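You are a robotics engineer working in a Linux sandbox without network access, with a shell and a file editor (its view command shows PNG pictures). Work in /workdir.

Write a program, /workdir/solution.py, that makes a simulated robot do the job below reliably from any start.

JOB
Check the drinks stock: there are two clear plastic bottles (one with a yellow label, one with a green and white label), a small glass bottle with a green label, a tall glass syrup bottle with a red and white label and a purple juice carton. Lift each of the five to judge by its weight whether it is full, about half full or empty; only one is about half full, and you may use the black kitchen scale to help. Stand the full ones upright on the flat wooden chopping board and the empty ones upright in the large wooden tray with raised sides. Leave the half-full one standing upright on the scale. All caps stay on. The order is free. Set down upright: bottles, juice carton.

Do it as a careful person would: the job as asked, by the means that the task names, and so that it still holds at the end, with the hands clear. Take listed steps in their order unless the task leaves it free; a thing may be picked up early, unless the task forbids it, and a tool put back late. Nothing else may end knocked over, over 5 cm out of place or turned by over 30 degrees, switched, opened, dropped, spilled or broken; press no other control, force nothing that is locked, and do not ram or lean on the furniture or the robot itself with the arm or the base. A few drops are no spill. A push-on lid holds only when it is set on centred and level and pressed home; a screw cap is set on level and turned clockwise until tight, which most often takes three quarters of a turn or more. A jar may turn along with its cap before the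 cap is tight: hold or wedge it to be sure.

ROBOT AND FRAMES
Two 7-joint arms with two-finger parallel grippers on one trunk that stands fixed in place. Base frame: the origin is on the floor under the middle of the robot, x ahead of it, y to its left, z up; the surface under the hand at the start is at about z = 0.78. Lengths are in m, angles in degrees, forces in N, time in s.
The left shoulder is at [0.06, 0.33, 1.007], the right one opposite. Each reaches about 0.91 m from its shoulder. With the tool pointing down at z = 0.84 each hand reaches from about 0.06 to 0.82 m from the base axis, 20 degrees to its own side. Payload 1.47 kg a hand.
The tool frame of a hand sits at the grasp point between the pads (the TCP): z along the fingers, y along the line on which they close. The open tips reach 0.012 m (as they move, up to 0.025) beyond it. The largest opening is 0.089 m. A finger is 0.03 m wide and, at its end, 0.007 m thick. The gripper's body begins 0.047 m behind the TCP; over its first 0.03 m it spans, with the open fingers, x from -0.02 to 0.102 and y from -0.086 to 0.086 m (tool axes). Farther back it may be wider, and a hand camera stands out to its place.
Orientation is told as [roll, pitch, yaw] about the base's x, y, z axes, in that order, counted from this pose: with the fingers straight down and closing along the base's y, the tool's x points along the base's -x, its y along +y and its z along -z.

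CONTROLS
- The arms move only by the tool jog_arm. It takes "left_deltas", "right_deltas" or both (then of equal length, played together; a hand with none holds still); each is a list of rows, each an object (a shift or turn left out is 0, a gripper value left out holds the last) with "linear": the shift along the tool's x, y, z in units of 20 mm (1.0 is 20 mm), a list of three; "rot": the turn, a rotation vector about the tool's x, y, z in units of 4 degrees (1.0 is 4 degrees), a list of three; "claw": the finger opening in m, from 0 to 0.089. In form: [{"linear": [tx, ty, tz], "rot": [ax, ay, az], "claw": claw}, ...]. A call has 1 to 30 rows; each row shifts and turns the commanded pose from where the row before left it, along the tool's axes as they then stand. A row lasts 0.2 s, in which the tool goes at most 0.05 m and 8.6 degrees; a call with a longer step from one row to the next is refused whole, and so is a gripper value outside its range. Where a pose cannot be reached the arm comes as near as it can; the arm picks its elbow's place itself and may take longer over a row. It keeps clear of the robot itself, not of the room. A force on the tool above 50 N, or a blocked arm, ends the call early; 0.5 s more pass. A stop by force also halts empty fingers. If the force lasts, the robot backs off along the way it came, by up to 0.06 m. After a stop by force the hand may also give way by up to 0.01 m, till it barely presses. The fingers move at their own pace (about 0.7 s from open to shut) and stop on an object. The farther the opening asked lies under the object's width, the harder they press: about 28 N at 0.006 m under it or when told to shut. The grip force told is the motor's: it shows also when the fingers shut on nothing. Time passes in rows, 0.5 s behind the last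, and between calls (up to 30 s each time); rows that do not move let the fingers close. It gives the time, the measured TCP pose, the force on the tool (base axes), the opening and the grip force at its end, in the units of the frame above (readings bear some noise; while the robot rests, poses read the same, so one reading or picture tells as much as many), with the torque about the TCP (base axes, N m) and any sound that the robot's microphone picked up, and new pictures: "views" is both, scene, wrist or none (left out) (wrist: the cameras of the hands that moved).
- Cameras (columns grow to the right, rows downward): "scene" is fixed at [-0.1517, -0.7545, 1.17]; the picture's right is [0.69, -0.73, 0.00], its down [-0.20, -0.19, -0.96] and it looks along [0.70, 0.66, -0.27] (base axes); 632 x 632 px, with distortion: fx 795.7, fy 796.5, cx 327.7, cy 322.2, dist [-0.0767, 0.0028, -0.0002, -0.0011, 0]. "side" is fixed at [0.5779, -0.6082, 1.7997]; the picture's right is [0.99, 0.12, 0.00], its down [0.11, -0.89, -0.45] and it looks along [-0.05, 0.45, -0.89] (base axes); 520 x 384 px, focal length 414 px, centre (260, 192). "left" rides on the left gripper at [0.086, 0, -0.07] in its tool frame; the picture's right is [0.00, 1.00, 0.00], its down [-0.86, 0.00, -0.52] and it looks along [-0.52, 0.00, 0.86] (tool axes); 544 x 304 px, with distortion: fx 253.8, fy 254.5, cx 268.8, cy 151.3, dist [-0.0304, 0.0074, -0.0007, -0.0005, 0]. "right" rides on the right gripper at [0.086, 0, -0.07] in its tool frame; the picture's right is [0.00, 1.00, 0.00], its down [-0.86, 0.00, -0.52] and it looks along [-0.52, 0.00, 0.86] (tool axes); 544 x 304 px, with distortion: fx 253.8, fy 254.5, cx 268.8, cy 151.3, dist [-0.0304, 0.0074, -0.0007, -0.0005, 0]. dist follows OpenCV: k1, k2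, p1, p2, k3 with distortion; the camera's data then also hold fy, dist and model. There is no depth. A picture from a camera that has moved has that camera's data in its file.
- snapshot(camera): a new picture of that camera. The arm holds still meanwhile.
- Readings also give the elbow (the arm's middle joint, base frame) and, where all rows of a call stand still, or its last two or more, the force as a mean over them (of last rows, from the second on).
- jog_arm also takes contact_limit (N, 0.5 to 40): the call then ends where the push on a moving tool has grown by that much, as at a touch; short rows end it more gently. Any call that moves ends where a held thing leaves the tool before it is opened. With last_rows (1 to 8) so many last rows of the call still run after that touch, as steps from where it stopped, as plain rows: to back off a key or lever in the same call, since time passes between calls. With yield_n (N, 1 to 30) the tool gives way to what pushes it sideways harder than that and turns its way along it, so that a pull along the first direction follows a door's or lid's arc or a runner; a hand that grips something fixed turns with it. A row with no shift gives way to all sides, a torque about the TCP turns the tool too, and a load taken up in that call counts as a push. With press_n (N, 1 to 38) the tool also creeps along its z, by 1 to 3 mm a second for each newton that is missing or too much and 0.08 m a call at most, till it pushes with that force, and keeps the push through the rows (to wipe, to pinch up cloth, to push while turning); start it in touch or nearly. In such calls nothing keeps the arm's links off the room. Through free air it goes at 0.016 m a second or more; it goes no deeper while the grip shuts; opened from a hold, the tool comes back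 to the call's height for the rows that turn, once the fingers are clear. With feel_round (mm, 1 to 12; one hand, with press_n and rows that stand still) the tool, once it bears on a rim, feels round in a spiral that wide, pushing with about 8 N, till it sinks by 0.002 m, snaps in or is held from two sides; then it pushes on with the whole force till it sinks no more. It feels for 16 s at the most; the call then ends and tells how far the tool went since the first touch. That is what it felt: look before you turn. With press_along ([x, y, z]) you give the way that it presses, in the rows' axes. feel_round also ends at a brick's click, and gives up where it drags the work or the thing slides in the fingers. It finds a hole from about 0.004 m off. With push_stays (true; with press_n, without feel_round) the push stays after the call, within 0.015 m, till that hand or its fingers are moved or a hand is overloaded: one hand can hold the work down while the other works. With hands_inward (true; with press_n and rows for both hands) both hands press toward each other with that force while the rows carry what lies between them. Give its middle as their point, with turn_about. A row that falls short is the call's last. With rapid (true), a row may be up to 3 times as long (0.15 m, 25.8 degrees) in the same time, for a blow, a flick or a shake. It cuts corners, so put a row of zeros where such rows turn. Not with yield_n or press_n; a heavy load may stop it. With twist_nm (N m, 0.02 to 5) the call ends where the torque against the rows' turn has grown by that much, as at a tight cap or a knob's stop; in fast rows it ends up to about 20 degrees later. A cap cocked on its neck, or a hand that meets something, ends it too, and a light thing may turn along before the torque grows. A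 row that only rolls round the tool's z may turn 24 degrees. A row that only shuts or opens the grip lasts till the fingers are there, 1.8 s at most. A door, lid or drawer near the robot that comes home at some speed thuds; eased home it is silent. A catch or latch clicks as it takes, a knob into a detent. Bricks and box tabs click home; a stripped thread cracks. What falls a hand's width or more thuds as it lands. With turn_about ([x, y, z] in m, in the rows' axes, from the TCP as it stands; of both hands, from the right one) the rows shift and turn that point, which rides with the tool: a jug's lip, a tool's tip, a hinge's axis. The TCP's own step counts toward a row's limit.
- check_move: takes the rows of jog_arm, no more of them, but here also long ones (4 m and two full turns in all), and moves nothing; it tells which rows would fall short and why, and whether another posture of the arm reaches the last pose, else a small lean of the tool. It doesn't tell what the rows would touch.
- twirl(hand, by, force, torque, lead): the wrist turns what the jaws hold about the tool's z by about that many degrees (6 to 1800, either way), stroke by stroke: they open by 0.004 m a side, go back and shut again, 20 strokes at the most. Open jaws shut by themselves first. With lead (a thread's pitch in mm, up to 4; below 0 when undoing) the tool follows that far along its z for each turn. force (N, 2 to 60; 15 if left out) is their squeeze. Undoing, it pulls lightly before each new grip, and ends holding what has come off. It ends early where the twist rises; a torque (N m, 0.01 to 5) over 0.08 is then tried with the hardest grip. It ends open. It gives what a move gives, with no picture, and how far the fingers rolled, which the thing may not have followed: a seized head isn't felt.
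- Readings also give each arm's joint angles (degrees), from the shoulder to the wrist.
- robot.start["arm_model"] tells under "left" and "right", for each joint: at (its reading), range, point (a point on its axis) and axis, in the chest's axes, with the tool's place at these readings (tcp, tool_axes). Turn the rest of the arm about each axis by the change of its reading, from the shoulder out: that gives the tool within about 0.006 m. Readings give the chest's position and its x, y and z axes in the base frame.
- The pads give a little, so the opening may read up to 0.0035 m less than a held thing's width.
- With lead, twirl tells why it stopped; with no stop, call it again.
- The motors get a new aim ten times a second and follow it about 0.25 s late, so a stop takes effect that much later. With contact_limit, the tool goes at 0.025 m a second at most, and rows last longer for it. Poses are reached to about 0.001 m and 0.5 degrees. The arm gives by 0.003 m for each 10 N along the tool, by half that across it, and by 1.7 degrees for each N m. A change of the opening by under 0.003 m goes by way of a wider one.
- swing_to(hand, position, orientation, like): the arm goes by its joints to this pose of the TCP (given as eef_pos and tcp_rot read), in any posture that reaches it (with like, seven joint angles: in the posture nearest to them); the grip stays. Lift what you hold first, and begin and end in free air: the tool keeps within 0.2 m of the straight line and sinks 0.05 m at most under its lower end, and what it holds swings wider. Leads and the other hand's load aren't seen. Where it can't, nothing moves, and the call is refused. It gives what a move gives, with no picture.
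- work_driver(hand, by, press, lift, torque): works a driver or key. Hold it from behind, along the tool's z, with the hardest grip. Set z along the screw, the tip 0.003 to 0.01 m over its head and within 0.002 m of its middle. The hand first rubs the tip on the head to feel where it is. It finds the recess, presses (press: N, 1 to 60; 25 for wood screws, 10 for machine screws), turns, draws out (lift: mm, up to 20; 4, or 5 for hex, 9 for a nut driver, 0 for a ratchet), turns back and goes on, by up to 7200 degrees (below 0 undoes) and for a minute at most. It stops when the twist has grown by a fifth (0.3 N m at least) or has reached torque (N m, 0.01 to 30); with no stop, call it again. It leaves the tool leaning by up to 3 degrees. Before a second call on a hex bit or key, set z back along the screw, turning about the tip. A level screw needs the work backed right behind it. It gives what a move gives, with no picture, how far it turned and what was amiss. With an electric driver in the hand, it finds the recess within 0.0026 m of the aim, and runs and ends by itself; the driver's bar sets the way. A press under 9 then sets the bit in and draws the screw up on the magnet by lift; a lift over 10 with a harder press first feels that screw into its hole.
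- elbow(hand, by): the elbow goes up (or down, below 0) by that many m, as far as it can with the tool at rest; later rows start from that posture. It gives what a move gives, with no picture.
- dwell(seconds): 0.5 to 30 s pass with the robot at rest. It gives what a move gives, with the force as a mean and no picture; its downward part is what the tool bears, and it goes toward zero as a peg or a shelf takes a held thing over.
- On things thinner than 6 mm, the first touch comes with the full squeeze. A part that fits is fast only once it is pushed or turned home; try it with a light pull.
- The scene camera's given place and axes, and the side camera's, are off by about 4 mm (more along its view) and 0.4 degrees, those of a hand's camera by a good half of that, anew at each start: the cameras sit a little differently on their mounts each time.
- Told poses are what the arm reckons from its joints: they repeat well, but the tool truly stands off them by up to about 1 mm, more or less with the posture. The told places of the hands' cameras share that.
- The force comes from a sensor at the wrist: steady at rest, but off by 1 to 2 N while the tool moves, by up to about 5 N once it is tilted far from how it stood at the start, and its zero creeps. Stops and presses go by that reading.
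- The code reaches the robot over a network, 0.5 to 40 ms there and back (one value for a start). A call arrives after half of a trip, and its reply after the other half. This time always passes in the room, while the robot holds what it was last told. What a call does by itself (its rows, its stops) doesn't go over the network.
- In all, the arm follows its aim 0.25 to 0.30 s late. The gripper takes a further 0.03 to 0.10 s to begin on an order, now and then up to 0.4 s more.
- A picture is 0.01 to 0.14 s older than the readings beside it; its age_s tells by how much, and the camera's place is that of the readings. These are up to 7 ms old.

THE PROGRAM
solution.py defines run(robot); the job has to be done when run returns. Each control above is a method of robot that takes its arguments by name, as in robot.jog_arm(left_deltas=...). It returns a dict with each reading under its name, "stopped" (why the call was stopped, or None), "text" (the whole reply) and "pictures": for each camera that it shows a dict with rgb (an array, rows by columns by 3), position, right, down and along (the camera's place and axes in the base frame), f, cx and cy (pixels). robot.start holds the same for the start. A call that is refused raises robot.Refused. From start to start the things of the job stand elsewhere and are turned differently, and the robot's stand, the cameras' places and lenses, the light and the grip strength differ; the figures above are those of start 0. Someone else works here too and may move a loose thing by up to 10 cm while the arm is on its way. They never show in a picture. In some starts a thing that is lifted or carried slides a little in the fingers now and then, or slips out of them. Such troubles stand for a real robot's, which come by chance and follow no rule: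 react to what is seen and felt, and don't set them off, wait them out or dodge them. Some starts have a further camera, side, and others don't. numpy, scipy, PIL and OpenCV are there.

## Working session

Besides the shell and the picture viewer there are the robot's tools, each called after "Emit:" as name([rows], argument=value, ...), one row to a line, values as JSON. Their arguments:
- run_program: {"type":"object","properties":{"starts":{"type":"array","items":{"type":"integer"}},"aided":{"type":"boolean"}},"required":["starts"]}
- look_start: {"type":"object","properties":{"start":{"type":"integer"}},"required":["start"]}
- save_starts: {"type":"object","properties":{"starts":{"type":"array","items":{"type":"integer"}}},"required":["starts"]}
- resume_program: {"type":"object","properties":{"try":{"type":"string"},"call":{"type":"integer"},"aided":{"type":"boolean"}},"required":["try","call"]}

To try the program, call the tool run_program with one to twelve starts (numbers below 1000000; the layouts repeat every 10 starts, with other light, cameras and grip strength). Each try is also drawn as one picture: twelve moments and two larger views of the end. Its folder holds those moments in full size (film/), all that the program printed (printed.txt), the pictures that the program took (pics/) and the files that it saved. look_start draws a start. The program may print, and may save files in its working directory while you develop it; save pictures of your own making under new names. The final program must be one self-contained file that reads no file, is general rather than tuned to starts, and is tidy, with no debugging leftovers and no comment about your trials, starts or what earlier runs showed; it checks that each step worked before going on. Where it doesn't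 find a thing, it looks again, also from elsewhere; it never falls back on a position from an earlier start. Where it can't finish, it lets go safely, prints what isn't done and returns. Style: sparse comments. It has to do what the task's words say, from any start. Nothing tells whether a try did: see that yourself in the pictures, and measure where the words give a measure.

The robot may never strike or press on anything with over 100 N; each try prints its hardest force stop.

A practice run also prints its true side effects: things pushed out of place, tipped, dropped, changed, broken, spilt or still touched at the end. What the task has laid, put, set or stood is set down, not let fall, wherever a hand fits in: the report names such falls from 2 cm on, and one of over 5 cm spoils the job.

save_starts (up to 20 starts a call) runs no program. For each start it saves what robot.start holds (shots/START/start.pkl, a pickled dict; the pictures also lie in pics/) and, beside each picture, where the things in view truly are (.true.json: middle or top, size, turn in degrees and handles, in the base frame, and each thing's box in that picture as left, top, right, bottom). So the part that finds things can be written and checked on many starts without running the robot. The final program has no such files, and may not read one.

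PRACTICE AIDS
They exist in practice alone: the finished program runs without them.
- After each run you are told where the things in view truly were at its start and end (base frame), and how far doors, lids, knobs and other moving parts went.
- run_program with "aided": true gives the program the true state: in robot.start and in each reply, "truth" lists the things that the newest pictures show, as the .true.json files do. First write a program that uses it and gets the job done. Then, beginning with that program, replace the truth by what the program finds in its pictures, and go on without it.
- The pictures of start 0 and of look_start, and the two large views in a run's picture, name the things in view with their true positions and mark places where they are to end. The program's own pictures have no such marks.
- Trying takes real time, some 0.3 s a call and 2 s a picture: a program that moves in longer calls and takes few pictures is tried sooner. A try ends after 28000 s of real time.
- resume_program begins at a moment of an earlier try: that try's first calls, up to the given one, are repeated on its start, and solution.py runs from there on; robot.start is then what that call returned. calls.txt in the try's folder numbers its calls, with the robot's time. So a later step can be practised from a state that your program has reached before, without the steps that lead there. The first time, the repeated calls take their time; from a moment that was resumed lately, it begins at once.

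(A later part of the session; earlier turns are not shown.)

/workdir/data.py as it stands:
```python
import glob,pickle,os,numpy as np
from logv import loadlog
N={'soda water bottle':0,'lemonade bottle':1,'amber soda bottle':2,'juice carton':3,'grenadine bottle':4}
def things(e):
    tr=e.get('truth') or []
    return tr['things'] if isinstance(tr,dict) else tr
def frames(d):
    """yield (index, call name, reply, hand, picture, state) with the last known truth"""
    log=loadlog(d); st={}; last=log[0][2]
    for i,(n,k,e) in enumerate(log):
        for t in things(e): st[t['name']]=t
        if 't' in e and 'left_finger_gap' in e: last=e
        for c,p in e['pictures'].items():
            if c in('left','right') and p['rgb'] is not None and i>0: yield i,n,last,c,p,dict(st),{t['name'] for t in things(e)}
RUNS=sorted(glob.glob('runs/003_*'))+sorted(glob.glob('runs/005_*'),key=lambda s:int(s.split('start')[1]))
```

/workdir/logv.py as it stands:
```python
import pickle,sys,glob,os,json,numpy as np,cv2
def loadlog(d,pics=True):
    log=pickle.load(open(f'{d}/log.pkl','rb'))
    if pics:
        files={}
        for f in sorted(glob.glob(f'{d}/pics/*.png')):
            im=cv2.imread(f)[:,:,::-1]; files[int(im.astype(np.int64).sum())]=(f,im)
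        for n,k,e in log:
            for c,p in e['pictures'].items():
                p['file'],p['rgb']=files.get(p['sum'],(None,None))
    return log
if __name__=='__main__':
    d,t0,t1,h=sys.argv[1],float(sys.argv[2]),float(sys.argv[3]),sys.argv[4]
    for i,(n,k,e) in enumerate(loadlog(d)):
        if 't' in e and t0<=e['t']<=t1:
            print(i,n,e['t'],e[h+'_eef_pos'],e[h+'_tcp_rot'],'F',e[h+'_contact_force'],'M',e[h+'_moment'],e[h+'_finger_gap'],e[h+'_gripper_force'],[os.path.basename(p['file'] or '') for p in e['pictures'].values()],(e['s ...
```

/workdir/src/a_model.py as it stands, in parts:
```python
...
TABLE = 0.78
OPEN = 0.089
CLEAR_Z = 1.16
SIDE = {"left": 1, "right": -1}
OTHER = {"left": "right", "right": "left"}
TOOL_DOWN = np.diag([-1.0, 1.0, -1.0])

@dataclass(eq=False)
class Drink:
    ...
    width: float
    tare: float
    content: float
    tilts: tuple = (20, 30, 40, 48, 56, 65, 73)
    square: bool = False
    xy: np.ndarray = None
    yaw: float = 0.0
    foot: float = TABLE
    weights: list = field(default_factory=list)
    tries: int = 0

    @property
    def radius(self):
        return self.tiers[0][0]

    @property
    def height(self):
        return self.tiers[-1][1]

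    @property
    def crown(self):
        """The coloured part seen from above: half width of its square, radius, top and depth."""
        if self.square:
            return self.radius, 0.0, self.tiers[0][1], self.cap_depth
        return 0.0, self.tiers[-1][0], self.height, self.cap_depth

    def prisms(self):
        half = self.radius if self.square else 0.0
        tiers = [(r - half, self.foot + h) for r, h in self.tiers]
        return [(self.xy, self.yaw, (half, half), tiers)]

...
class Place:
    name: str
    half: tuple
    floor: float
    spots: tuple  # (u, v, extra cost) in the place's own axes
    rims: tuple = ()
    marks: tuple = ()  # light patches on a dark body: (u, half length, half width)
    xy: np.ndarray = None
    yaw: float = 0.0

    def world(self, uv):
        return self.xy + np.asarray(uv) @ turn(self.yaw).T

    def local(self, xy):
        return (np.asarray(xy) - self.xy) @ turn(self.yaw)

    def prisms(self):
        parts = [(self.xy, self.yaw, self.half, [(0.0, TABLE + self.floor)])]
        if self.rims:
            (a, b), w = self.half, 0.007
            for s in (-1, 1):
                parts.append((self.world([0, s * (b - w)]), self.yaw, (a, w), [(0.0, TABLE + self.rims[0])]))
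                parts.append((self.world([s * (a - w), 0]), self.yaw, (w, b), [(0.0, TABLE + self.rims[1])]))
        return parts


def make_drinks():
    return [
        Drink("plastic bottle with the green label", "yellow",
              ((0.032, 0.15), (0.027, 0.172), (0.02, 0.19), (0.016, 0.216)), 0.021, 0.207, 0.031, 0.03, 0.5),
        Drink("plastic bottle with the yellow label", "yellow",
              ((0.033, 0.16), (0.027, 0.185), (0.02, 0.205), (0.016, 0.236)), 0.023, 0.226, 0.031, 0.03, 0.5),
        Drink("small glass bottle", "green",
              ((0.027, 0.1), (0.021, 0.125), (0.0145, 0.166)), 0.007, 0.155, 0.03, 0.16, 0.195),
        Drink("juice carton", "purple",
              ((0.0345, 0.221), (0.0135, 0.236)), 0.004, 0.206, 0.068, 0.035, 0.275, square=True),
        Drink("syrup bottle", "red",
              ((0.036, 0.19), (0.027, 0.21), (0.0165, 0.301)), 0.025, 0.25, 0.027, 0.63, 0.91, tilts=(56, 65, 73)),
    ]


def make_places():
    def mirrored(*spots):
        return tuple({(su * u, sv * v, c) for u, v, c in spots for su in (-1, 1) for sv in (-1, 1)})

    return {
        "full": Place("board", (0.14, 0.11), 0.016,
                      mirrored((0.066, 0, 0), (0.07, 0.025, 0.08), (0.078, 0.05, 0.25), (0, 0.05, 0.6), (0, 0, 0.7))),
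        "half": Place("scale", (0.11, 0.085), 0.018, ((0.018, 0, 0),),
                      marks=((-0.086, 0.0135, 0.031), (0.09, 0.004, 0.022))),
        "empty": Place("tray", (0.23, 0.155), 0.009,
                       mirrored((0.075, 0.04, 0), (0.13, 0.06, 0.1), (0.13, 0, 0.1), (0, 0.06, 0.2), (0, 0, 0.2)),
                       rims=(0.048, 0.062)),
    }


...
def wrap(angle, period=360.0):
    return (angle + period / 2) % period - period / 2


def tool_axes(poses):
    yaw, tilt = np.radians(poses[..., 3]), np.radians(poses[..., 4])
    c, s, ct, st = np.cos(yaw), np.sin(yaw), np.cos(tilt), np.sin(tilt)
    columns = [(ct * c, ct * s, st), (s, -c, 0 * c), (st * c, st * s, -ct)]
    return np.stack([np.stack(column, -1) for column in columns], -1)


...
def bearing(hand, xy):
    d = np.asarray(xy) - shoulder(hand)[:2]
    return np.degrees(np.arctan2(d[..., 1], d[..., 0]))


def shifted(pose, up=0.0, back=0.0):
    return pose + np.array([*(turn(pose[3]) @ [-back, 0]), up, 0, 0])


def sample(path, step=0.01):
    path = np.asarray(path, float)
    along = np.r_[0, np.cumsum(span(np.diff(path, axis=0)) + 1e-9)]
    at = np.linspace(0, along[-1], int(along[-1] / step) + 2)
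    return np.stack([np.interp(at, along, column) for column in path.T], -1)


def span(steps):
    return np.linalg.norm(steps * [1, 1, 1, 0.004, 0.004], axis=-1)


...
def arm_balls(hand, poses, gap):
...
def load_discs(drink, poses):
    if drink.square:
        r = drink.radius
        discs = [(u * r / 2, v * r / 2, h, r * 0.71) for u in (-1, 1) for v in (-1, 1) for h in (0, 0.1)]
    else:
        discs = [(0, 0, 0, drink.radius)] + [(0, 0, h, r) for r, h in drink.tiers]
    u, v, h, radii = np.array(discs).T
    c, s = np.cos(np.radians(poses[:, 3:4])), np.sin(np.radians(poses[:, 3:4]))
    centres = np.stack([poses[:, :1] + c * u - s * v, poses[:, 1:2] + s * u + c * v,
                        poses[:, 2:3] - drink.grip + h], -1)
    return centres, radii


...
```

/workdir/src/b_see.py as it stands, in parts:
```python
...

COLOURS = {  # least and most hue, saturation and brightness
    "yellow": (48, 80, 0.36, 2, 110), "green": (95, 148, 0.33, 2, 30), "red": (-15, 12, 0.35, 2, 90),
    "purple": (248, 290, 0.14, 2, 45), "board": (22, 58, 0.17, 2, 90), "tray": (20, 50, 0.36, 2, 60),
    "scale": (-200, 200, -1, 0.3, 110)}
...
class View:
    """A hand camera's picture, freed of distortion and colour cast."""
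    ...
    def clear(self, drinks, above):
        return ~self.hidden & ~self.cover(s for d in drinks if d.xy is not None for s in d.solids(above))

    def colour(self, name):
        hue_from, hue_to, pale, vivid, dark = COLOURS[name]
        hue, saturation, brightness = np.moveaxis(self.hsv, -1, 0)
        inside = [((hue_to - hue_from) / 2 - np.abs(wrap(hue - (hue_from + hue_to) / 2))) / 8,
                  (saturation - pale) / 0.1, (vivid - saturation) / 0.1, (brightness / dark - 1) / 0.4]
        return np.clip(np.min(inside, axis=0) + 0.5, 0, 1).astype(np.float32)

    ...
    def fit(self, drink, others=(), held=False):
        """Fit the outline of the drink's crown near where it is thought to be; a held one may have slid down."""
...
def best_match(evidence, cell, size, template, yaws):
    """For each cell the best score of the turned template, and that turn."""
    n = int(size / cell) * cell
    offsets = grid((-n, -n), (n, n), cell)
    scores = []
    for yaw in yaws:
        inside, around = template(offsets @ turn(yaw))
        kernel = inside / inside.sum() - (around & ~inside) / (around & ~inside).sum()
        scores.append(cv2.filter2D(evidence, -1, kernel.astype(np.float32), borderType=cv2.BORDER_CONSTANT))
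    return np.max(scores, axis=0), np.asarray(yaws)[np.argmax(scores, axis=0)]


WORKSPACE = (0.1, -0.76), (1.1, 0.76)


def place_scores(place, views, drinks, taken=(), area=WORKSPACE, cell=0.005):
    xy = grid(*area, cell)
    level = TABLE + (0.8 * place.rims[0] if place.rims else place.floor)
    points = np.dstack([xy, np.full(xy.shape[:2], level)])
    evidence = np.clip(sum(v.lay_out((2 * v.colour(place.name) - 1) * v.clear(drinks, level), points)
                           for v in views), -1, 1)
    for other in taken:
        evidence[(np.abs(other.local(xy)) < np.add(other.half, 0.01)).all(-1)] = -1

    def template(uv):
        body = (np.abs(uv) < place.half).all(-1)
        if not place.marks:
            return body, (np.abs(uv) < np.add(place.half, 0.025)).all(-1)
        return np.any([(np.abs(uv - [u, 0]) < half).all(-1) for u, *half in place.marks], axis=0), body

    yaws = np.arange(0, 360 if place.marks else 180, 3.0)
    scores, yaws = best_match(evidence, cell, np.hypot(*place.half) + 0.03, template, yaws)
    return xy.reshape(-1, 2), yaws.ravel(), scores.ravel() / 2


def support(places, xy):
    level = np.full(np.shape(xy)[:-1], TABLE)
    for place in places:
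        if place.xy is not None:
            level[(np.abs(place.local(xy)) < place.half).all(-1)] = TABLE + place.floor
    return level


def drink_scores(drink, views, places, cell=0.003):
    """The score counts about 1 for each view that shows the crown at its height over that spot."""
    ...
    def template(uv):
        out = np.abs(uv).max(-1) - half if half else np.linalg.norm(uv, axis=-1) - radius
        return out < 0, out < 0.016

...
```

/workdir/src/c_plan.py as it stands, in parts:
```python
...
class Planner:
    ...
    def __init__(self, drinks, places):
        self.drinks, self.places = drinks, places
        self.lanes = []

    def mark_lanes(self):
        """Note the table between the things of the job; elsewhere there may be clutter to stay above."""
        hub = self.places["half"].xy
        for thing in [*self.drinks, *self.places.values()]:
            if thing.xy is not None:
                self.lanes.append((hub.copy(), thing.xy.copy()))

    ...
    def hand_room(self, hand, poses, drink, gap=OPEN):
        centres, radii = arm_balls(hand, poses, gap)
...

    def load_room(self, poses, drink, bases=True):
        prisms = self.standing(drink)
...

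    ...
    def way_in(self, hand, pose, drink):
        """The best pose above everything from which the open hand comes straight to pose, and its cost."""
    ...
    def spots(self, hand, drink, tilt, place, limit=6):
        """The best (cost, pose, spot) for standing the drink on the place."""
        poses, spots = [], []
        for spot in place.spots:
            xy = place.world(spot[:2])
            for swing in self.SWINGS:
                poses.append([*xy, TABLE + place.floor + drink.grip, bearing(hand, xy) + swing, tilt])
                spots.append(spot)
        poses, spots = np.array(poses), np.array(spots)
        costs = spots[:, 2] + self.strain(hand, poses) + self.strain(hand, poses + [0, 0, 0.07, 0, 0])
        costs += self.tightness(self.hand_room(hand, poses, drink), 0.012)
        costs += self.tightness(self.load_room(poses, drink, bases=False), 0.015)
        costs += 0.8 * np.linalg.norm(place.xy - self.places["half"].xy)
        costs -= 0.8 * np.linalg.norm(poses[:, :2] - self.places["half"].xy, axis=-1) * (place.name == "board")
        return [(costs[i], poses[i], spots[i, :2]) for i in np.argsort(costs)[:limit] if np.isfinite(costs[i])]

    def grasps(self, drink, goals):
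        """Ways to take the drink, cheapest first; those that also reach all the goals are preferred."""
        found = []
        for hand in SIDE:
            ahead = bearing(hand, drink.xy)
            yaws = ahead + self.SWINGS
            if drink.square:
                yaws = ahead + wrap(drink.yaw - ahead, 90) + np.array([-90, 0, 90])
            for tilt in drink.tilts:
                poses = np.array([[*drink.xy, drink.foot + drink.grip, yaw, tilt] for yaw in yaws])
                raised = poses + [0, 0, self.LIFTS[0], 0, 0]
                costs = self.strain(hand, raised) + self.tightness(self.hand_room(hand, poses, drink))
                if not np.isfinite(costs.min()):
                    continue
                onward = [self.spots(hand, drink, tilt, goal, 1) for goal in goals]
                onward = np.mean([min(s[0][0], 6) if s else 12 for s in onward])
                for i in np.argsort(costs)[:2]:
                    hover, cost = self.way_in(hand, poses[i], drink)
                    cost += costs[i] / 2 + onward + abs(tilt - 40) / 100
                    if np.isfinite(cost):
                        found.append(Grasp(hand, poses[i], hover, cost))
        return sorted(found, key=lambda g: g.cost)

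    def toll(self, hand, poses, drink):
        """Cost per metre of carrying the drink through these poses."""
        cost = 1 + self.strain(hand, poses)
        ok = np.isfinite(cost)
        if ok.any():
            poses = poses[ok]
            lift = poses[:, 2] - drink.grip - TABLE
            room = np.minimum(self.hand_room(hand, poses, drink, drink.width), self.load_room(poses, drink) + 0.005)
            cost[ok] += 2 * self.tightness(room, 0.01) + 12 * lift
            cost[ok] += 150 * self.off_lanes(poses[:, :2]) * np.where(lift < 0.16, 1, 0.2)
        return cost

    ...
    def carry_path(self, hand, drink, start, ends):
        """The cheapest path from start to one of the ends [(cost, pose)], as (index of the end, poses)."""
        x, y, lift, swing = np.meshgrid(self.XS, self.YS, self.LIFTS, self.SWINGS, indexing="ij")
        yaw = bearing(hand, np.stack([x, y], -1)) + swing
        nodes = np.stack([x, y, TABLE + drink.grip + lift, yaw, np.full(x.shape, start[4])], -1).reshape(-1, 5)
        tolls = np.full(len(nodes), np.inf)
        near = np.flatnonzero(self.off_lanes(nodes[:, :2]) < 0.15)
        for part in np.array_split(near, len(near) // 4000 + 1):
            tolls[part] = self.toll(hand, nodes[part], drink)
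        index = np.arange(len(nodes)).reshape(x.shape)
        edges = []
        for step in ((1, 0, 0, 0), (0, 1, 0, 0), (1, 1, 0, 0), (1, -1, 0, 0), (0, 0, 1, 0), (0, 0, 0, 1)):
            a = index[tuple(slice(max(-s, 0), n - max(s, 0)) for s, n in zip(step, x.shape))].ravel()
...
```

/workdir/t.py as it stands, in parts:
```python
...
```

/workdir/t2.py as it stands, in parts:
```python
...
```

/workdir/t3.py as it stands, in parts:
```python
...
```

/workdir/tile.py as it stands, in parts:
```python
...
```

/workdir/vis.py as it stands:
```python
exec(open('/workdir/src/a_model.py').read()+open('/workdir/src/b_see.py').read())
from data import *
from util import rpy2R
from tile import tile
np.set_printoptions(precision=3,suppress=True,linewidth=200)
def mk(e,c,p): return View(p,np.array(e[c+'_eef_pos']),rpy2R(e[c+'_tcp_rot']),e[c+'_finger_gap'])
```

```bash
cd /workdir; python - <<'E'
p='src/b_see.py'; s=open(p).read()
a=s.index('COLOURS = {'); b=s.index('@dataclass')
s=s[:a]+'''COLOURS = {  # least and most hue, shift of the hue with saturation, least and most saturation, least brightness
    "yellow": (46, 85, 45, 0.33, 2, 90), "green": (95, 148, 0, 0.3, 2, 30), "red": (-17, 13, 0, 0.33, 2, 90),
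    "purple": (245, 290, 0, 0.14, 2, 45), "board": (24, 62, 0, 0.17, 2, 90), "tray": (21, 50, 0, 0.37, 2, 60),
    "scale": (-200, 200, 0, -1, 0.3, 105)}
WORKSPACE = (0.1, -0.76), (1.1, 0.76)


'''+s[b:]
s=s.replace('''WORKSPACE = (0.1, -0.76), (1.1, 0.76)


def place_scores''','def place_scores')
s=s.replace('''        hue_from, hue_to, pale, vivid, dark = COLOURS[name]
        hue, saturation, brightness = np.moveaxis(self.hsv, -1, 0)
''','''        hue_from, hue_to, shift, pale, vivid, dark = COLOURS[name]
        hue, saturation, brightness = np.moveaxis(self.hsv, -1, 0)
        hue = hue + shift * (saturation - 0.5)
''')
s=s.replace('''        kernel = inside / inside.sum() - (around & ~inside) / (around & ~inside).sum()
''','''        around = around & (inside == 0)
        kernel = inside / inside.sum() - around / around.sum()
''')
s=s.replace('''        return np.any([(np.abs(uv - [u, 0]) < half).all(-1) for u, *half in place.marks], axis=0), body
''','''        return sum(weight * (np.abs(uv - [u, 0]) < half).all(-1) for u, *half, weight in place.marks), body
''')
s+='''

def track_place(place, views, drinks, taken=()):
    """Find the place, or follow it if the views show it clearly elsewhere; gives whether it changed."""
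    area = WORKSPACE if place.xy is None else (place.xy - 0.4, place.xy + 0.4)
    xy, yaws, scores = place_scores(place, views, drinks, taken, area)
    least = 0.75 if place.marks else 0.52
    if place.xy is not None:
        shift = np.linalg.norm(xy - place.xy, axis=1)
        least = max(least, scores[shift < 0.013].max() + 0.1)
        scores[shift > 0.14] = 0
    best = scores.argmax()
    if scores[best] > least:
        place.xy, place.yaw = xy[best], yaws[best]
    return scores[best] > least


def find_drinks(drinks, views, places):
    maps = {drink: drink_scores(drink, views, places) for drink in drinks}
    while maps:
        drink = max(maps, key=lambda d: maps[d][2].max())
        xy, yaws, scores = maps.pop(drink)
        best = scores.argmax()
        drink.xy = None
        if scores[best] > 1.3:
            drink.xy, drink.yaw, drink.foot = xy[best], yaws[best], float(support(places, xy[best]))
            for _, _, rivals in maps.values():
                rivals[np.linalg.norm(xy - drink.xy, axis=1) < 0.045] = 0


'''
open(p,'w').write(s)
p='src/a_model.py'; s=open(p).read()
s=s.replace("(u, half length, half width)","(u, half length, half width, weight)")
s=s.replace("marks=((-0.086, 0.0135, 0.031), (0.09, 0.004, 0.022))","marks=((-0.086, 0.0135, 0.031, 1), (0.09, 0.004, 0.022, 3))")
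s=s.replace("(0.016, 0.216)), 0.021,","(0.016, 0.216)), 0.014,").replace("(0.016, 0.236)), 0.023,","(0.016, 0.236)), 0.018,")
s=s.replace("    weights: list","    slide: float = 0.0  # how far it has slid down in the fingers\n    weights: list")
s=s.replace('''    @property
    def crown(self):''','''    @property
    def hang(self):
        return self.grip + self.slide

    @property
    def crown(self):''')
s=s.replace("poses[:, 2:3] - drink.grip + h]","poses[:, 2:3] - drink.hang + h]")
s=s.replace('''    def prisms(self):
        parts = [(self.xy''','''    def holds(self, drink):
        if self.marks:
            return np.linalg.norm(self.local(drink.xy) - self.spots[0][:2]) < 0.03
        return (np.abs(self.local(drink.xy)) + drink.radius < self.half).all()

    def prisms(self):
        parts = [(self.xy''')
open(p,'w').write(s)
p='src/c_plan.py'; s=open(p).read()
s=s.replace("TABLE + place.floor + drink.grip","TABLE + place.floor + drink.hang").replace("poses[:, 2] - drink.grip - TABLE","poses[:, 2] - drink.hang - TABLE").replace("TABLE + drink.grip + lift","TABLE + drink.hang + lift")
s=s.replace('''        """The best (cost, pose, spot) for standing the drink on the place."""
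        poses, spots = [], []
        for spot in place.spots:
            xy = place.world(spot[:2])
            for swing in self.SWINGS:
                poses.append([*xy, TABLE + place.floor + drink.hang, bearing(hand, xy) + swing, tilt])
                spots.append(spot)
        poses, spots = np.array(poses), np.array(spots)
        costs = spots[:, 2] + self.strain''','''        """The best (cost, pose) for standing the drink on the place."""
        poses, costs = [], []
        for *uv, cost in place.spots:
            xy = place.world(uv)
            for swing in self.SWINGS:
                poses.append([*xy, TABLE + place.floor + drink.hang, bearing(hand, xy) + swing, tilt])
                costs.append(cost)
        poses = np.array(poses)
        costs = costs + self.strain''')
s=s.replace("[(costs[i], poses[i], spots[i, :2]) for i","[(costs[i], poses[i]) for i")
open(p,'w').write(s)
E
cat > src/d_arm.py <<'E'
class Setback(Exception):
    """A step did not work out."""


class Arms:
    def __init__(self, robot):
        self.robot, self.now = robot, robot.start
        self.greys = {hand: [] for hand in SIDE}

    def read(self, hand, name):
        return np.array(self.now[f"{hand}_{name}"])

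    def gap(self, hand):
        return float(self.read(hand, "finger_gap"))

    def axes(self, hand):
        return Rotation.from_euler("xyz", self.read(hand, "tcp_rot"), degrees=True).as_matrix() @ TOOL_DOWN

    def pose(self, hand):
        axes = self.axes(hand)
        yaw = np.arctan2(axes[0, 1], -axes[1, 1])
        return np.r_[self.read(hand, "eef_pos"), np.degrees([yaw, np.arctan2(axes[2, 0], -axes[2, 2])])]

    def view(self, hand):
        """The hand's picture; the pads of the open, raised hand serve as a grey card."""
        picture = (self.now["pictures"].get(hand) or self.robot.snapshot(camera=hand)["pictures"][hand])
        other, greys = OTHER[hand], self.greys[hand]
        centres, radii = arm_balls(other, self.pose(other)[None], self.gap(other))
        view = View(picture, self.read(hand, "eef_pos"), self.axes(hand), self.gap(hand), zip(centres[0], radii),
                    np.median(greys, axis=0) if greys else None)
        if self.pose(hand)[2] > 1.22 and self.gap(hand) > 0.08:
            greys.append(view.pads / view.pads[1])
        return view

    def jog(self, rows, **options):
        self.now = self.robot.jog_arm(**{f"{hand}_deltas": r for hand, r in rows.items()}, **options)
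        return self.now["stopped"]

    def rows(self, hand, poses):
        place, axes, rows = self.read(hand, "eef_pos"), self.axes(hand), []
        for pose, goal in zip(poses, tool_axes(poses)):
            spin = Rotation.from_matrix(axes.T @ goal).as_rotvec(degrees=True)
            rows.append({"linear": (axes.T @ (pose[:3] - place) / 0.02).tolist(), "rot": (spin / 4).tolist()})
            place, axes = pose[:3], goal
        return rows

    def timed(self, hand, path, step, count=None):
        """Poses along the path, one for each row, easing in and out."""
        dense = sample([self.pose(hand), *path], 0.002)
        count = count or int(span(np.diff(dense, axis=0)).sum() / step) + 3
        speeds = np.minimum(np.minimum(np.arange(1, count + 1), np.arange(count, 0, -1)), 3)
        at = np.cumsum(speeds) / speeds.sum() * (len(dense) - 1)
        return np.stack([np.interp(at, np.arange(len(dense)), column) for column in dense.T], -1)

    def reaches(self, hand, path):
        rows = self.rows(hand, self.timed(hand, path, 0.03, 30))
        return "every row is in reach" in self.robot.check_move(**{f"{hand}_deltas": rows})["text"]

    def arrived(self, hand, pose):
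        twist = Rotation.from_matrix(self.axes(hand).T @ tool_axes(pose)).magnitude()
        return np.linalg.norm(self.pose(hand)[:3] - pose[:3]) < 0.01 and twist < np.radians(3)

    def move(self, paths, step=0.03, **options):
        count = max(len(self.timed(hand, path, step)) for hand, path in paths.items())
        plans = {hand: self.timed(hand, path, step, count) for hand, path in paths.items()}
        for part in np.array_split(np.arange(count), (count + 29) // 30):
            stopped = self.jog({hand: self.rows(hand, plan[part]) for hand, plan in plans.items()}, **options)
            if stopped:
                raise Setback(stopped)

    def go(self, hand, path, step=0.03, **options):
        self.move({hand: path}, step, **options)
        if not self.arrived(hand, path[-1]):
            raise Setback(f"the {hand} arm fell short")

    def rise(self, hand, z):
        pose = self.pose(hand)
        if pose[2] < z - 0.01:
            count = int((z - pose[2]) / 0.02) + 1
            self.jog({hand: [{"linear": (self.axes(hand)[2] * (z - pose[2]) / count / 0.02).tolist()}] * count})

    def lower(self, hand, pose):
        """Go slowly down to the pose; gives whether something was touched on the way."""
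        start = self.pose(hand)
        count = int(np.clip((start[2] - pose[2]) / 0.003, 1, 30))
        return bool(self.jog({hand: self.rows(hand, np.linspace(start, pose, count + 1)[1:])}, contact_limit=3))

    def claw(self, hand, gap):
        self.jog({hand: [{"claw": gap}, {}]})

    def load(self, hand, seconds=1.5):
        self.now = self.robot.dwell(seconds=seconds)
        return -float(self.read(hand, "mean force")[2])

    def wound_up(self, hand):
        return np.abs(self.read(hand, "joint angles")[::2]).max() > 100

    def swing(self, hand, pose):
        angles = Rotation.from_matrix(tool_axes(pose) @ TOOL_DOWN).as_euler("xyz", degrees=True)
        self.now = self.robot.swing_to(hand=hand, position=pose[:3].tolist(), orientation=angles.tolist(),
                                       like=[0, -30, 0, 110, 0, 60, 0])


E
cat > src/e_job.py <<'E'
LOOKOUTS = np.array([[0.4, 0.24, 1.3, -10, 28], [0.56, 0.2, 1.31, -15, 36], [0.72, 0.17, 1.26, -15, 45],
                     [0.58, 0.42, 1.28, -10, 35], [0.34, 0.4, 1.3, -30, 38], [0.3, 0.16, 1.28, 0, 35]])
PARKED = np.array([0.36, 0.56, 1.3, -25, 38])
FILLS = {"empty": 0.0, "half": 0.5, "full": 1.0}


def sided(hand, pose):
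    return pose * [1, SIDE[hand], 1, SIDE[hand], 1]


def misfits(drink):
    """How badly the weight agrees with each fill, in squared standard errors."""
    spread = 0.02 ** 2 / len(drink.weights) + (0.08 * drink.content) ** 2
    return {fill: (np.mean(drink.weights) - drink.tare - share * drink.content) ** 2 / spread
            for fill, share in FILLS.items()}


def verdicts(drinks):
    """The fill of each drink weighed so far, with one at most, and in the end exactly one, half full."""
    weighed = {drink: misfits(drink) for drink in drinks if drink.weights}
    fills = {drink: min(("empty", "full"), key=m.get) for drink, m in weighed.items()}
    odds = {drink: m["half"] - m[fills[drink]] for drink, m in weighed.items()}
    if odds and (len(weighed) == len(drinks) or min(odds.values()) < 0):
        fills[min(odds, key=odds.get)] = "half"
    return fills


def unclear(drink):
    best, second, _ = sorted(misfits(drink).values())
    return second - best < 4 and len(drink.weights) < 3


class Job:
    def __init__(self, robot):
        self.arms = Arms(robot)
        self.drinks, self.places = make_drinks(), make_places()
        self.plan = Planner(self.drinks, self.places)
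        self.held = {}

    def others(self, drink):
        return [d for d in self.drinks if d is not drink]

    def settled(self, drink):
        fill = verdicts(self.drinks).get(drink)
        return bool(fill) and drink.xy is not None and self.places[fill].holds(drink)

    def goals(self, drink):
        """The places that the drink may have to go to."""
        fills = verdicts(self.drinks)
        if drink in fills:
            return [self.places[fills[drink]]]
        if "half" in fills.values():
            return [self.places["full"], self.places["empty"]]
        return [self.places["half"]] if len(fills) == len(self.drinks) - 1 else list(self.places.values())

    def track_places(self, views):
        changed, taken = False, []
        for fill in ("empty", "full", "half"):
            place = self.places[fill]
            changed |= track_place(place, views, self.drinks, taken)
            taken += [place] * (place.xy is not None)
        return changed

    def turn_cameras_up(self):
        arms = self.arms
        for hand in SIDE:
            arms.rise(hand, 1.24)
        shifts = {hand: arms.axes(hand).T @ (sided(hand, LOOKOUTS[0])[:3] - arms.pose(hand)[:3]) for hand in SIDE}
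        arms.jog({hand: [{"linear": (shift / 10 / 0.02).tolist()}] * 10 for hand, shift in shifts.items()})
        for hand in SIDE:
            arms.swing(hand, sided(hand, LOOKOUTS[0]))

    def unwind(self, hand):
        if self.arms.wound_up(hand):
            self.arms.rise(hand, 1.24)
            self.arms.swing(hand, sided(hand, LOOKOUTS[0]))

    def survey(self):
        """Look with both hands from three spots, and from further ones while something is missing."""
        views = []
        for hand in SIDE:
            self.unwind(hand)
        for count, pose in enumerate(LOOKOUTS, 1):
            self.arms.move({hand: [sided(hand, pose)] for hand in SIDE})
            views += [self.arms.view(hand) for hand in SIDE]
            if count >= 3:
                self.track_places(views)
                find_drinks(self.drinks, views, self.places.values())
                if not self.missing():
                    break
        if all(place.xy is not None for place in self.places.values()):
            self.plan.mark_lanes()

    def missing(self):
        return [thing.name for thing in (*self.drinks, *self.places.values()) if thing.xy is None]

    def confirm(self, hand, target, wary):
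        """Look again, refine where the target stands, and balk if something is not where it was."""
        view = self.arms.view(hand)
        for drink in self.drinks if wary else [target]:
            if drink.xy is None:
                continue
            found = view.fit(drink, self.others(drink))
            shift = np.linalg.norm(found.xy - drink.xy) if found.match > 0.55 else 0
            if found.seen > 0.9 and (found.match < 0.1 or shift > (0.012 if drink is target else 0.02)):
                raise Setback(f"the {drink.name} is not where it was")
            if drink is target and found.seen > 0.6 and found.match > 0.55:
                drink.xy, drink.yaw = found.xy, found.yaw

    def choose(self):
        """The next drink and how to take it; tall ones come late, as the others are harder to pass with them."""
        options = [(grasp.cost + 3 * drink.tries + 6 * (drink.height > 0.26), drink, grasp)
                   for drink in self.drinks if drink.xy is not None and drink.tries < 6 and not self.settled(drink)
                   for grasp in self.plan.grasps(drink, self.goals(drink))[:1]]
        return min(options, key=lambda option: option[0])[1:] if options else None

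    def approach(self, drink, grasp):
        arms, hand, pose = self.arms, grasp.hand, grasp.pose.copy()
        self.unwind(OTHER[hand])
        if not arms.arrived(OTHER[hand], sided(OTHER[hand], PARKED)):
            arms.move({OTHER[hand]: [sided(OTHER[hand], PARKED)]})
        self.unwind(hand)
        arms.go(hand, [grasp.hover])
        offset = grasp.hover - pose
        near = offset * min(1, (drink.height - drink.grip + 0.045) / offset[2])
        for above, step in ((near, 0.02), (0 * near, 0.012)):
            self.confirm(hand, drink, wary=drink.tries < 3)
            pose[:2] = drink.xy
            if drink.square:
                pose[3] += wrap(drink.yaw - pose[3], 90)
            arms.go(hand, [pose + above], step)
        found = arms.view(hand).fit(drink, self.others(drink))
        if found.match < 0.4 or np.linalg.norm(found.xy - pose[:2]) > 0.009:
            raise Setback(f"the {drink.name} is not between the fingers")
        return pose

    def check_hold(self, hand):
        drink = self.held[hand]
        if abs(self.arms.gap(hand) - drink.width) > 0.011:
            del self.held[hand]
            raise Setback(f"the {drink.name} is not in the hand")

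    def crown_level(self, hand, view):
        """How high the held drink appears, relative to the hand."""
        drink, pose = self.held[hand], self.arms.pose(hand)
        drink.xy, drink.yaw, drink.foot = pose[:2], pose[3], pose[2] - drink.hang
        found = view.fit(drink, held=True)
        return found.foot - pose[2] if found.match > 0.6 else np.nan

    def note_slide(self, hand, view, reference):
        self.check_hold(hand)
        slide = reference - self.crown_level(hand, view)
        if np.isfinite(slide):
            self.held[hand].slide = float(np.clip(slide, 0, 0.025))

    def carry(self, hand, spots):
        """Bring the held drink over one of the spots [(cost, pose)]; gives that pose, or None if there is no way."""
        arms, drink = self.arms, self.held[hand]
        route = spots and self.plan.carry_path(hand, drink, arms.pose(hand), [(c, shifted(p, 0.04)) for c, p in spots])
        if not route or not arms.reaches(hand, route[1]):
            return None
        arms.go(hand, route[1], 0.022)
        return spots[route[0]][1]

    def touch_down(self, hand, pose):
        """Lower the held drink till it stands; gives how far above the pose that was."""
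        for _ in range(4):
            before = self.arms.pose(hand)[2]
            touched = self.arms.lower(hand, shifted(pose, -0.025))
            self.check_hold(hand)
            early = self.arms.pose(hand)[2] - pose[2]
            if touched and (early < 0.003 or before - pose[2] - early < 0.002):
                break
        return early

    def release(self, hand):
        """Loosen, sink to where the fingers first held, so that no cap rests on them, open and rise."""
        arms, drink = self.arms, self.held.pop(hand)
        pose = arms.pose(hand)
        drink.xy, drink.yaw, drink.slide = pose[:2], pose[3], 0.0
        drink.foot = float(support(self.places.values(), drink.xy))
        arms.claw(hand, drink.width + 0.005)
        slide = pose[2] - drink.foot - drink.grip
        if 0.002 < slide < 0.03:
            pose = shifted(pose, -slide)
            arms.lower(hand, pose)
        arms.claw(hand, OPEN)
        if arms.gap(hand) < OPEN - 0.005:
            arms.claw(hand, OPEN)
        hover, _ = self.plan.way_in(hand, pose, drink)
        arms.go(hand, [shifted(pose, CLEAR_Z - pose[2], 0.03) if hover is None else hover], 0.02)

    def sort(self, drink, grasp):
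        arms, hand = self.arms, grasp.hand
        origin = self.approach(drink, grasp)
        zero = arms.load(hand)
        arms.claw(hand, 0.0)
        self.held[hand], self.origin = drink, origin
        self.check_hold(hand)
        reference = self.crown_level(hand, arms.view(hand))
        arms.go(hand, [shifted(origin, 0.035)], 0.01)
        weight = (arms.load(hand) - zero) / 9.81
        self.note_slide(hand, arms.view(hand), reference)
        drink.weights.append(weight)
        place = self.goals(drink)[0]
        print(f"{drink.name}: {1000 * weight:.0f} g, {verdicts(self.drinks)[drink]}")
        if not unclear(drink) and (drink.slide < 0.009 or drink.tries > 2 or drink.grip < drink.height - 0.04):
            for _ in range(3):
                end = self.carry(hand, self.plan.spots(hand, drink, origin[4], place, 12))
                if end is None:
                    self.plan.shunned.append((drink, hand, origin[4]))
                    break
                end[2] -= drink.slide
                views = [arms.view(hand), arms.view(OTHER[hand])]
                self.note_slide(hand, views[0], reference)
                if not self.track_places(views):
                    if self.touch_down(hand, shifted(end, drink.slide)) > 0.012:
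                        raise Setback(f"something is in the way on the {place.name}")
                    self.release(hand)
                    self.confirm(hand, drink, wary=False)
                    return
        self.put_back(hand)

    def put_back(self, hand):
        arms, drink = self.arms, self.held[hand]
        end = shifted(self.origin, drink.slide)
        if np.linalg.norm(arms.pose(hand)[:2] - end[:2]) > 0.01:
            arms.rise(hand, arms.pose(hand)[2] + 0.02)
            if self.carry(hand, [(0, end)]) is None:
                end = arms.pose(hand)
                end[2] = TABLE + drink.hang
        self.touch_down(hand, end)
        self.release(hand)

    def free_hands(self):
        """Stand whatever is still held, then open the hands and lift them clear."""
        for hand in SIDE:
            for _ in range(3):
                try:
                    if hand in self.held:
                        self.check_hold(hand)
                        self.put_back(hand)
                except (Setback, self.arms.robot.Refused) as error:
                    print(f"Setback: {error}")
            if hand in self.held:
                self.arms.lower(hand, shifted(self.arms.pose(hand), -0.3))
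                del self.held[hand]
            if self.arms.gap(hand) < OPEN - 0.005:
                self.arms.claw(hand, OPEN)
            self.arms.rise(hand, CLEAR_Z + 0.04)
        for drink in self.drinks:
            drink.slide = 0.0

    def work(self):
        self.turn_cameras_up()
        fresh, stale = False, True
        for _ in range(40):
            try:
                if stale:
                    self.survey()
                    fresh, stale = True, False
                choice = self.choose() if all(p.xy is not None for p in self.places.values()) else None
                if choice is None and fresh:
                    break
                fresh, stale = False, choice is None
                if choice:
                    choice[0].tries += 1
                    self.sort(*choice)
            except (Setback, self.arms.robot.Refused) as error:
                print(f"Setback: {error}")
                self.free_hands()
                stale = True
        self.arms.move({hand: [sided(hand, PARKED)] for hand in SIDE})

    def report(self):
        undone = [drink.name for drink in self.drinks if not self.settled(drink)]
        if self.missing():
            print("Not found standing:", ", ".join(self.missing()))
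        print("Not done: " + ", ".join(undone) if undone else "All five drinks stand where they belong.")


def run(robot):
    job = Job(robot)
    try:
        job.work()
    except (Setback, robot.Refused) as error:
        print(f"Giving up: {error}")
        job.free_hands()
    job.report()
E
python - <<'E'
p='/workdir/src/c_plan.py'; s=open(p).read()
s=s.replace("        self.lanes = []\n","        self.lanes, self.shunned = [], []\n")
s=s.replace("cost += costs[i] / 2 + onward + abs(tilt - 40) / 100\n","cost += costs[i] / 2 + onward + abs(tilt - 40) / 100\n                    cost += sum(1 + 3 * (t == tilt) for d, h, t in self.shunned if d is drink and h == hand)\n")
s=s.rstrip('\n')+'\n\n\n'
open(p,'w').write(s)
E
cat > src/z_dev.py <<'E'

import pickle as _pickle, builtins as _b
_run=run; _notes=[]
class _Rec:
    def __init__(s,r):
        s.r=r; s.start={k:v for k,v in r.start.items() if k!='truth'}; s.Refused=r.Refused; s.log=[]; s.add('start',{},r.start)
    def add(s,n,k,res):
        e={a:b for a,b in res.items() if a!='pictures'}
        e['pictures']={c:{**{a:b for a,b in p.items() if a!='rgb'},'sum':int(p['rgb'].astype(np.int64).sum())} for c,p in (res.get('pictures') or {}).items()}
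        s.log.append((n,k,e))
    def __getattr__(s,n):
        def f(**k):
            res=getattr(s.r,n)(**k); s.add(n,k,res); return {a:b for a,b in res.items() if a!='truth'}
        return f
def _trace(r,cls,name,fmt):
    old=getattr(cls,name)
    def f(self,*a,**k):
        res=old(self,*a,**k); _notes.append((len(r.log)-1,name,fmt(self,a,res))); return res
    setattr(cls,name,f)
def run(robot):
    global print
    r=_Rec(robot); np.set_printoptions(precision=3,suppress=True,linewidth=200)
    def print(*a):
        _notes.append((len(r.log)-1,'print',' '.join(map(str,a))))
        if not a[0].endswith(('empty','full','half')): _b.print(len(r.log)-1,*a)
    _trace(r,Job,'survey',lambda s,a,res:[(t.name,None if t.xy is None else t.xy.copy(),t.yaw) for t in (*s.drinks,*s.places.values())])
    _trace(r,Job,'choose',lambda s,a,res:res and (res[0].name,res[1].hand,res[1].pose.copy(),round(res[1].cost,2)))
    _trace(r,Job,'note_slide',lambda s,a,res:(s.held[a[0]].name,s.held[a[0]].slide))
    _trace(r,Job,'touch_down',lambda s,a,res:res)
    _trace(r,Job,'track_places',lambda s,a,res:res)
    _trace(r,Planner,'carry_path',lambda s,a,res:res and (res[1].copy(),float(s.hand_room(a[0],sample(res[1]),a[1],a[1].width).min()),float(s.load_room(sample(res[1]),a[1]).min())))
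    _trace(r,Arms,'reaches',lambda s,a,res:res)
    _trace(r,Arms,'swing',lambda s,a,res:a[0])
    try: _run(r)
    finally: _pickle.dump(r.log,open('log.pkl','wb')); _pickle.dump(_notes,open('notes.pkl','wb'))
E
cat > build.sh <<'E'
#!/bin/sh
cd /workdir/src; cat a_model.py b_see.py c_plan.py d_arm.py e_job.py $1 > ../solution.py; cd ..; python -c "import solution"
E
chmod +x build.sh; ./build.sh z_dev.py; python t.py | cut -c1-200; python t2.py; python t3.py | grep -v far
```

```text
t0 t   0  10 y  0 s0.89/0.44 | b   1  -1 y  0 s0.87/0.35 | s   0   0 y  0 s0.91/0.76 | Y  2 -1 s2.2/2.4 | Y  0  4 s3.1/1.6 | G  0  2 s3.4/0.2 | P -2  1 s1.9/0.3 | R -1  4 s1.6/0.5 0.9 0.3
t1 t   5   5 y  0 s0.84/0.47 | b  -1   1 y  1 s0.89/0.24 | s   0   0 y  0 s0.93/0.80 | Y  0  3 s3.1/2.2 | Y -2  1 s2.6/2.0 | G  1  1 s1.8/0.1 | P  2 -2 s1.5/0.2 | R -7  0 s0.8/0.6 0.8 0.3
t2 t   2   8 y  0 s0.86/0.42 | b  -1  -3 y  1 s0.74/0.42 | s   0   0 y  0 s0.94/0.76 | Y  1  2 s2.4/2.4 | Y  1  3 s3.1/1.9 | G  2  0 s3.3/0.2 | P  1  2 s1.7/0.2 | R -3 -3 s1.5/0.6 0.8 0.3
t3 t  -1   0 y -1 s0.85/0.41 | b   1  -2 y -1 s0.88/0.41 | s   0   0 y  0 s0.94/0.78 | Y  2  1 s3.2/2.4 | Y -2  4 s2.6/2.3 | G -2 -1 s1.6/0.1 | P -1  3 s1.7/0.2 | R -1  3 s1.6/0.5 0.8 0.3
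t4 t   2  -3 y  0 s0.78/0.41 | b  -1  -5 y -1 s0.89/0.46 | s   0   0 y  0 s0.92/0.75 | Y -1  0 s2.2/2.5 | Y -2 -2 s3.2/1.8 | G  1 -2 s1.7/0.1 | P  1 -3 s1.6/0.3 | R -1 -2 s0.8/0.5 0.8 0.3
t5 t   5  10 y  0 s0.87/0.45 | b   2   2 y -2 s0.79/0.29 | s   0   5 y  0 s0.90/0.79 | Y  2  3 s2.3/2.6 | Y  3  3 s3.0/1.3 | G  1  4 s1.7/0.1 | P  5  5 s1.7/0.3 | R  1  5 s1.5/0.5 0.7 0.3
t6 t   5   5 y  0 s0.82/0.43 | b   5   0 y  0 s0.89/0.43 | s   0   0 y  0 s0.92/0.76 | Y  3 -2 s2.6/2.3 | Y  0  2 s3.1/1.9 | G  2  1 s1.7/0.1 | P  1  1 s1.6/0.2 | R  4  6 s1.6/0.5 0.8 0.3
t7 t   5   5 y  0 s0.84/0.42 | b  -1   0 y -1 s0.84/0.23 | s   0   0 y  0 s0.95/0.77 | Y  2 -2 s2.3/2.1 | Y  1 -1 s3.1/1.5 | G  1  2 s3.4/0.2 | P  0  0 s1.7/0.2 | R  3  1 s1.6/0.8 0.8 0.3
t8 t   2   4 y  0 s0.87/0.45 | b   5   0 y  0 s0.93/0.25 | s   0   5 y  0 s0.92/0.81 | Y  1  3 s2.0/2.7 | Y  1  1 s3.3/1.1 | G  0  2 s1.8/0.1 | P  0  1 s1.9/0.3 | R -1  2 s1.5/0.5 0.8 0.3
t9 t   5   5 y -3 s0.63/0.33 | b   6   1 y  0 s0.85/0.46 | s   5   0 y  0 s0.89/0.77 | Y  4  0 s1.6/2.8 | Y  4  1 s3.2/1.2 | G  2 -1 s3.0/0.4 | P  2  1 s1.5/0.3 | R  4 -1 s1.5/0.6 0.8 0.3
10 t   0   5 y  0 s0.90/0.46 | b   1   4 y -3 s0.79/0.26 | s   0   0 y  0 s0.94/0.79 | Y -1  2 s2.5/2.8 | Y  0  1 s3.3/1.5 | G  0 -1 s3.3/0.2 | P -2  1 s1.9/0.4 | R -4  1 s1.5/0.7 0.8 0.3
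11 t   0   5 y  0 s0.84/0.43 | b  -1  -4 y  1 s0.88/0.39 | s   0   0 y  0 s0.97/0.78 | Y -3  0 s3.2/2.5 | Y -2  1 s2.6/2.0 | G -2 -2 s1.8/0.1 | P -1 -2 s1.6/0.2 | R -7  0 s0.8/0.6 0.8 0.3
12 t  -3  -2 y  0 s0.88/0.47 | b   4  -3 y  1 s0.78/0.34 | s   0   0 y  0 s0.94/0.75 | Y  1 -1 s2.5/2.7 | Y  1 -3 s3.3/1.8 | G  2 -3 s3.4/0.2 | P  1 -4 s1.7/0.2 | R -3 -6 s1.2/0.5 0.8 0.3
0 hover 28 err [2.11 3.59 4.83] dz [0. 0. 0.] yaw  match [0.66 0.72 0.89] seen [1. 1.]
0 pre   13 err [2.01 2.99 3.12] dz [0. 0. 0.] yaw  match [0.83 0.84 0.87] seen [1. 1.]
0 at    13 err [1.85 3.01 3.67] dz [0. 0. 0.] yaw  match [0.8  0.82 0.88] seen [1. 1.]
0 held  26 err [2.43 3.39 4.33] dz [-13.92  -7.76  -0.63] yaw  match [0.78 0.91 0.95] seen [0.86 0.89]
1 hover 26 err [2.31 3.48 4.16] dz [0. 0. 0.] yaw  match [0.85 0.88 0.9 ] seen [1. 1.]
1 pre   13 err [1.86 4.33 4.78] dz [0. 0. 0.] yaw  match [0.84 0.85 0.89] seen [1. 1.]
1 at    13 err [2.16 4.68 5.76] dz [0. 0. 0.] yaw  match [0.81 0.81 0.88] seen [1. 1.]
1 held  26 err [2.36 3.89 4.75] dz [-15.88  -6.59  -1.47] yaw  match [0.64 0.92 0.96] seen [0.85 0.88]
2 hover 33 err [2.38 4.04 5.01] dz [0. 0. 0.] yaw  match [0.  0.8 0.9] seen [0. 1.]
2 pre   14 err [2.06 4.16 5.02] dz [0. 0. 0.] yaw  match [0.89 0.89 0.92] seen [1. 1.]
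2 at    14 err [2.43 3.94 6.45] dz [0. 0. 0.] yaw  match [0.84 0.87 0.93] seen [1. 1.]
2 held  27 err [2.7  4.88 6.12] dz [-14.27  -5.17  45.4 ] yaw  match [0.   0.89 0.94] seen [0.   0.89]
3 hover 26 err [1.99 3.44 4.04] dz [0. 0. 0.] yaw [0.48 1.33] match [0.78 0.85 0.9 ] seen [1. 1.]
3 pre   13 err [1.94 3.38 5.44] dz [0. 0. 0.] yaw [0.74 1.55] match [0.85 0.87 0.89] seen [1. 1.]
3 at    13 err [1.96 3.85 5.01] dz [0. 0. 0.] yaw [0.47 2.22] match [0.88 0.88 0.92] seen [0.67 0.69]
3 held  26 err [1.93 2.77 5.67] dz [-8.82 -2.08 15.51] yaw [0.42 2.36] match [0.79 0.84 0.9 ] seen [0.51 0.61]
4 hover 26 err [2.21 3.12 3.75] dz [0. 0. 0.] yaw  match [0.7  0.75 0.86] seen [1. 1.]
4 pre   13 err [2.3  2.87 3.7 ] dz [0. 0. 0.] yaw  match [0.69 0.71 0.86] seen [1. 1.]
4 at    13 err [2.63 3.17 3.21] dz [0. 0. 0.] yaw  match [0.65 0.7  0.87] seen [0.94 1.  ]
4 held  26 err [2.72 4.21 5.61] dz [-10.71  -4.34  -0.59] yaw  match [0.8  0.91 0.96] seen [0.47 0.54]
```

```bash
cd /workdir; python - <<'E'
p='src/b_see.py'; s=open(p).read()
s=s.replace('''        around = around & (inside == 0)
''','''        around = around * (inside == 0)
''')
a=s.index("    def template(uv):\n        body ="); b=s.index("    yaws = np.arange(0, 360 if place.marks")
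s=s[:a]+'''    def template(uv):
        def box(u, half, rim=0.0):
            return (np.abs(uv - [u, 0]) < np.add(half, rim)).all(-1)

        if not place.marks:
            return box(0, place.half), box(0, place.half, 0.025)
        marks, near = (sum(w * box(u, half, rim) for u, *half, w in place.marks) for rim in (0, 0.014))
        return marks, box(0, place.half) * (1 + 8 * near)

'''+s[b:]
open(p,'w').write(s)
E
cat > t.py <<'E'
from vis import *
for d in RUNS:
    F=[f for f in frames(d) if f[0] in(4,5)]; st=F[-1][5]
    V=[mk(e,c,p) for i,n,e,c,p,_,_ in F]
    D=make_drinks(); P=make_places(); taken=[]
    for k in('empty','full'): track_place(P[k],V,D,taken); taken.append(P[k])
    pl=P['half']; xy,yaw,sc=place_scores(pl,V,D,taken); j=sc.argmax(); far=np.linalg.norm(xy-xy[j],axis=1)>0.03; j2=np.where(far,sc,0).argmax()
    print(d[-2:],xy[j]+[0.018,0]-st['kitchen scale pan']['top'][:2],yaw[j],'%.2f %.2f'%(sc[j],sc[j2]),xy[j2]-xy[j],yaw[j2])
E
python t.py
```

```text
t0 [0. 0.] 0.0 0.90 0.61 [0.075 0.485] 180.0
t1 [0. 0.] 0.0 0.92 0.62 [0.2   0.595] 93.0
t2 [0. 0.] 0.0 0.90 0.61 [-0.17  0.  ] 180.0
t3 [0. 0.] 0.0 0.92 0.60 [0.07  0.045] 180.0
t4 [0. 0.] 0.0 0.88 0.60 [0.07 0.04] 180.0
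t5 [0.    0.005] 0.0 0.86 0.61 [0.075 0.04 ] 180.0
t6 [0. 0.] 0.0 0.88 0.65 [ 0.18  -0.065] 270.0
t7 [0. 0.] 0.0 0.94 0.61 [0.075 0.045] 180.0
t8 [0.    0.005] 0.0 0.91 0.62 [ 0.165 -0.065] 261.0
t9 [0.005 0.   ] 0.0 0.85 0.64 [ 0.245 -0.16 ] 180.0
10 [0. 0.] 0.0 0.90 0.59 [0.075 0.045] 180.0
11 [0. 0.] 0.0 0.93 0.60 [ 0.165 -0.06 ] 261.0
12 [0. 0.] 0.0 0.94 0.60 [0.075 0.485] 180.0
```

```bash
cd /workdir; sed -i 's/least = 0.75 if place.marks/least = 0.73 if place.marks/' src/b_see.py; ./build.sh z_dev.py; cat > rep.py <<'E'
import sys,pickle,numpy as np
from data import things,N
np.set_printoptions(precision=3,suppress=True,linewidth=220)
short=lambda n:n.replace('plastic bottle with the ','PET ').replace(' label','').replace(' bottle','')
NAME=['soda water bottle','lemonade bottle','amber soda bottle','juice carton','grenadine bottle']
def report(d,v):
    log=pickle.load(open(d+'/log.pkl','rb')); notes=pickle.load(open(d+'/notes.pkl','rb'))
    print('==',d,len(log),'calls',max(e.get('t',0) for n,k,e in log),'s')
    st={}; sts=[]
    for i,(n,k,e) in enumerate(log):
        for t in things(e):
            if t['name'] in NAME and t['tilt']>4 and st.get(t['name'],{}).get('tilt',0)!=t['tilt']: notes.append((i,'TILT',(t['name'],t['tilt'],t['centre'])))
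            st[t['name']]=t
        sts.append(dict(st))
        if e.get('stopped') and 'changed by as much' not in e['stopped']: notes.append((i,'STOP',e['stopped'][:150]))
        for key in e:
            if 'sound' in key or 'hear' in key: notes.append((i,'SOUND',e[key]))
    line=''
    for i,n,x in sorted(notes,key=lambda a:a[0]):
        if n=='survey':
            er=[None if xy is None or nm not in sts[i] else int(1000*np.linalg.norm(xy-sts[i][nm]['centre'][:2])) for nm,(_,xy,_) in zip(NAME,x)]
            er+=[None if xy is None or nm not in sts[i] else int(1000*np.linalg.norm(xy-sts[i][nm]['top'][:2]+[o,0])) for nm,o,(_,xy,_) in zip(['board','kitchen scale pan','tray'],[0,.018,0],x[5:])]
            line+=f'\n {i} survey {er}'
        elif n=='choose' and x: line+=f'\n {i} {short(x[0])} {x[1][0]} t{x[2][4]:.0f} c{x[3]}'
        elif n=='print':
            if x.endswith(('empty','full','half')): line+=' W'+x.split(':')[1].replace(' ','')
            elif not x.startswith('All'): line+=f' [{i} {short(x)[:110]}]'
        elif n=='note_slide': line+=f' sl{x[1]*1000:.0f}'
        elif n=='touch_down': line+=f' td{x*1000:.0f}'
        elif n=='carry_path': line+=' NOPATH' if x is None else f' path(up{(x[0][:,2].max()-x[0][0,2])*1000+35:.0f} h{x[1]*1000:.0f} l{x[2]*1000:.0f})'+(str(x[0].tolist()) if v>1 else '')
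        elif n=='reaches' and not x: line+=' UNREACH'
        elif n=='track_places' and x and i>14: line+=' PLACEMOVED'
        elif n=='swing' and i>8: line+=' swing'+x[0]
        elif n in('TILT','STOP','SOUND'): line+=f' <{i} {n} {x}>'
    print(line[1:])
if __name__=='__main__':
    for d in sys.argv[1:]: report(d,0)
E
```

```text
(no output)
```

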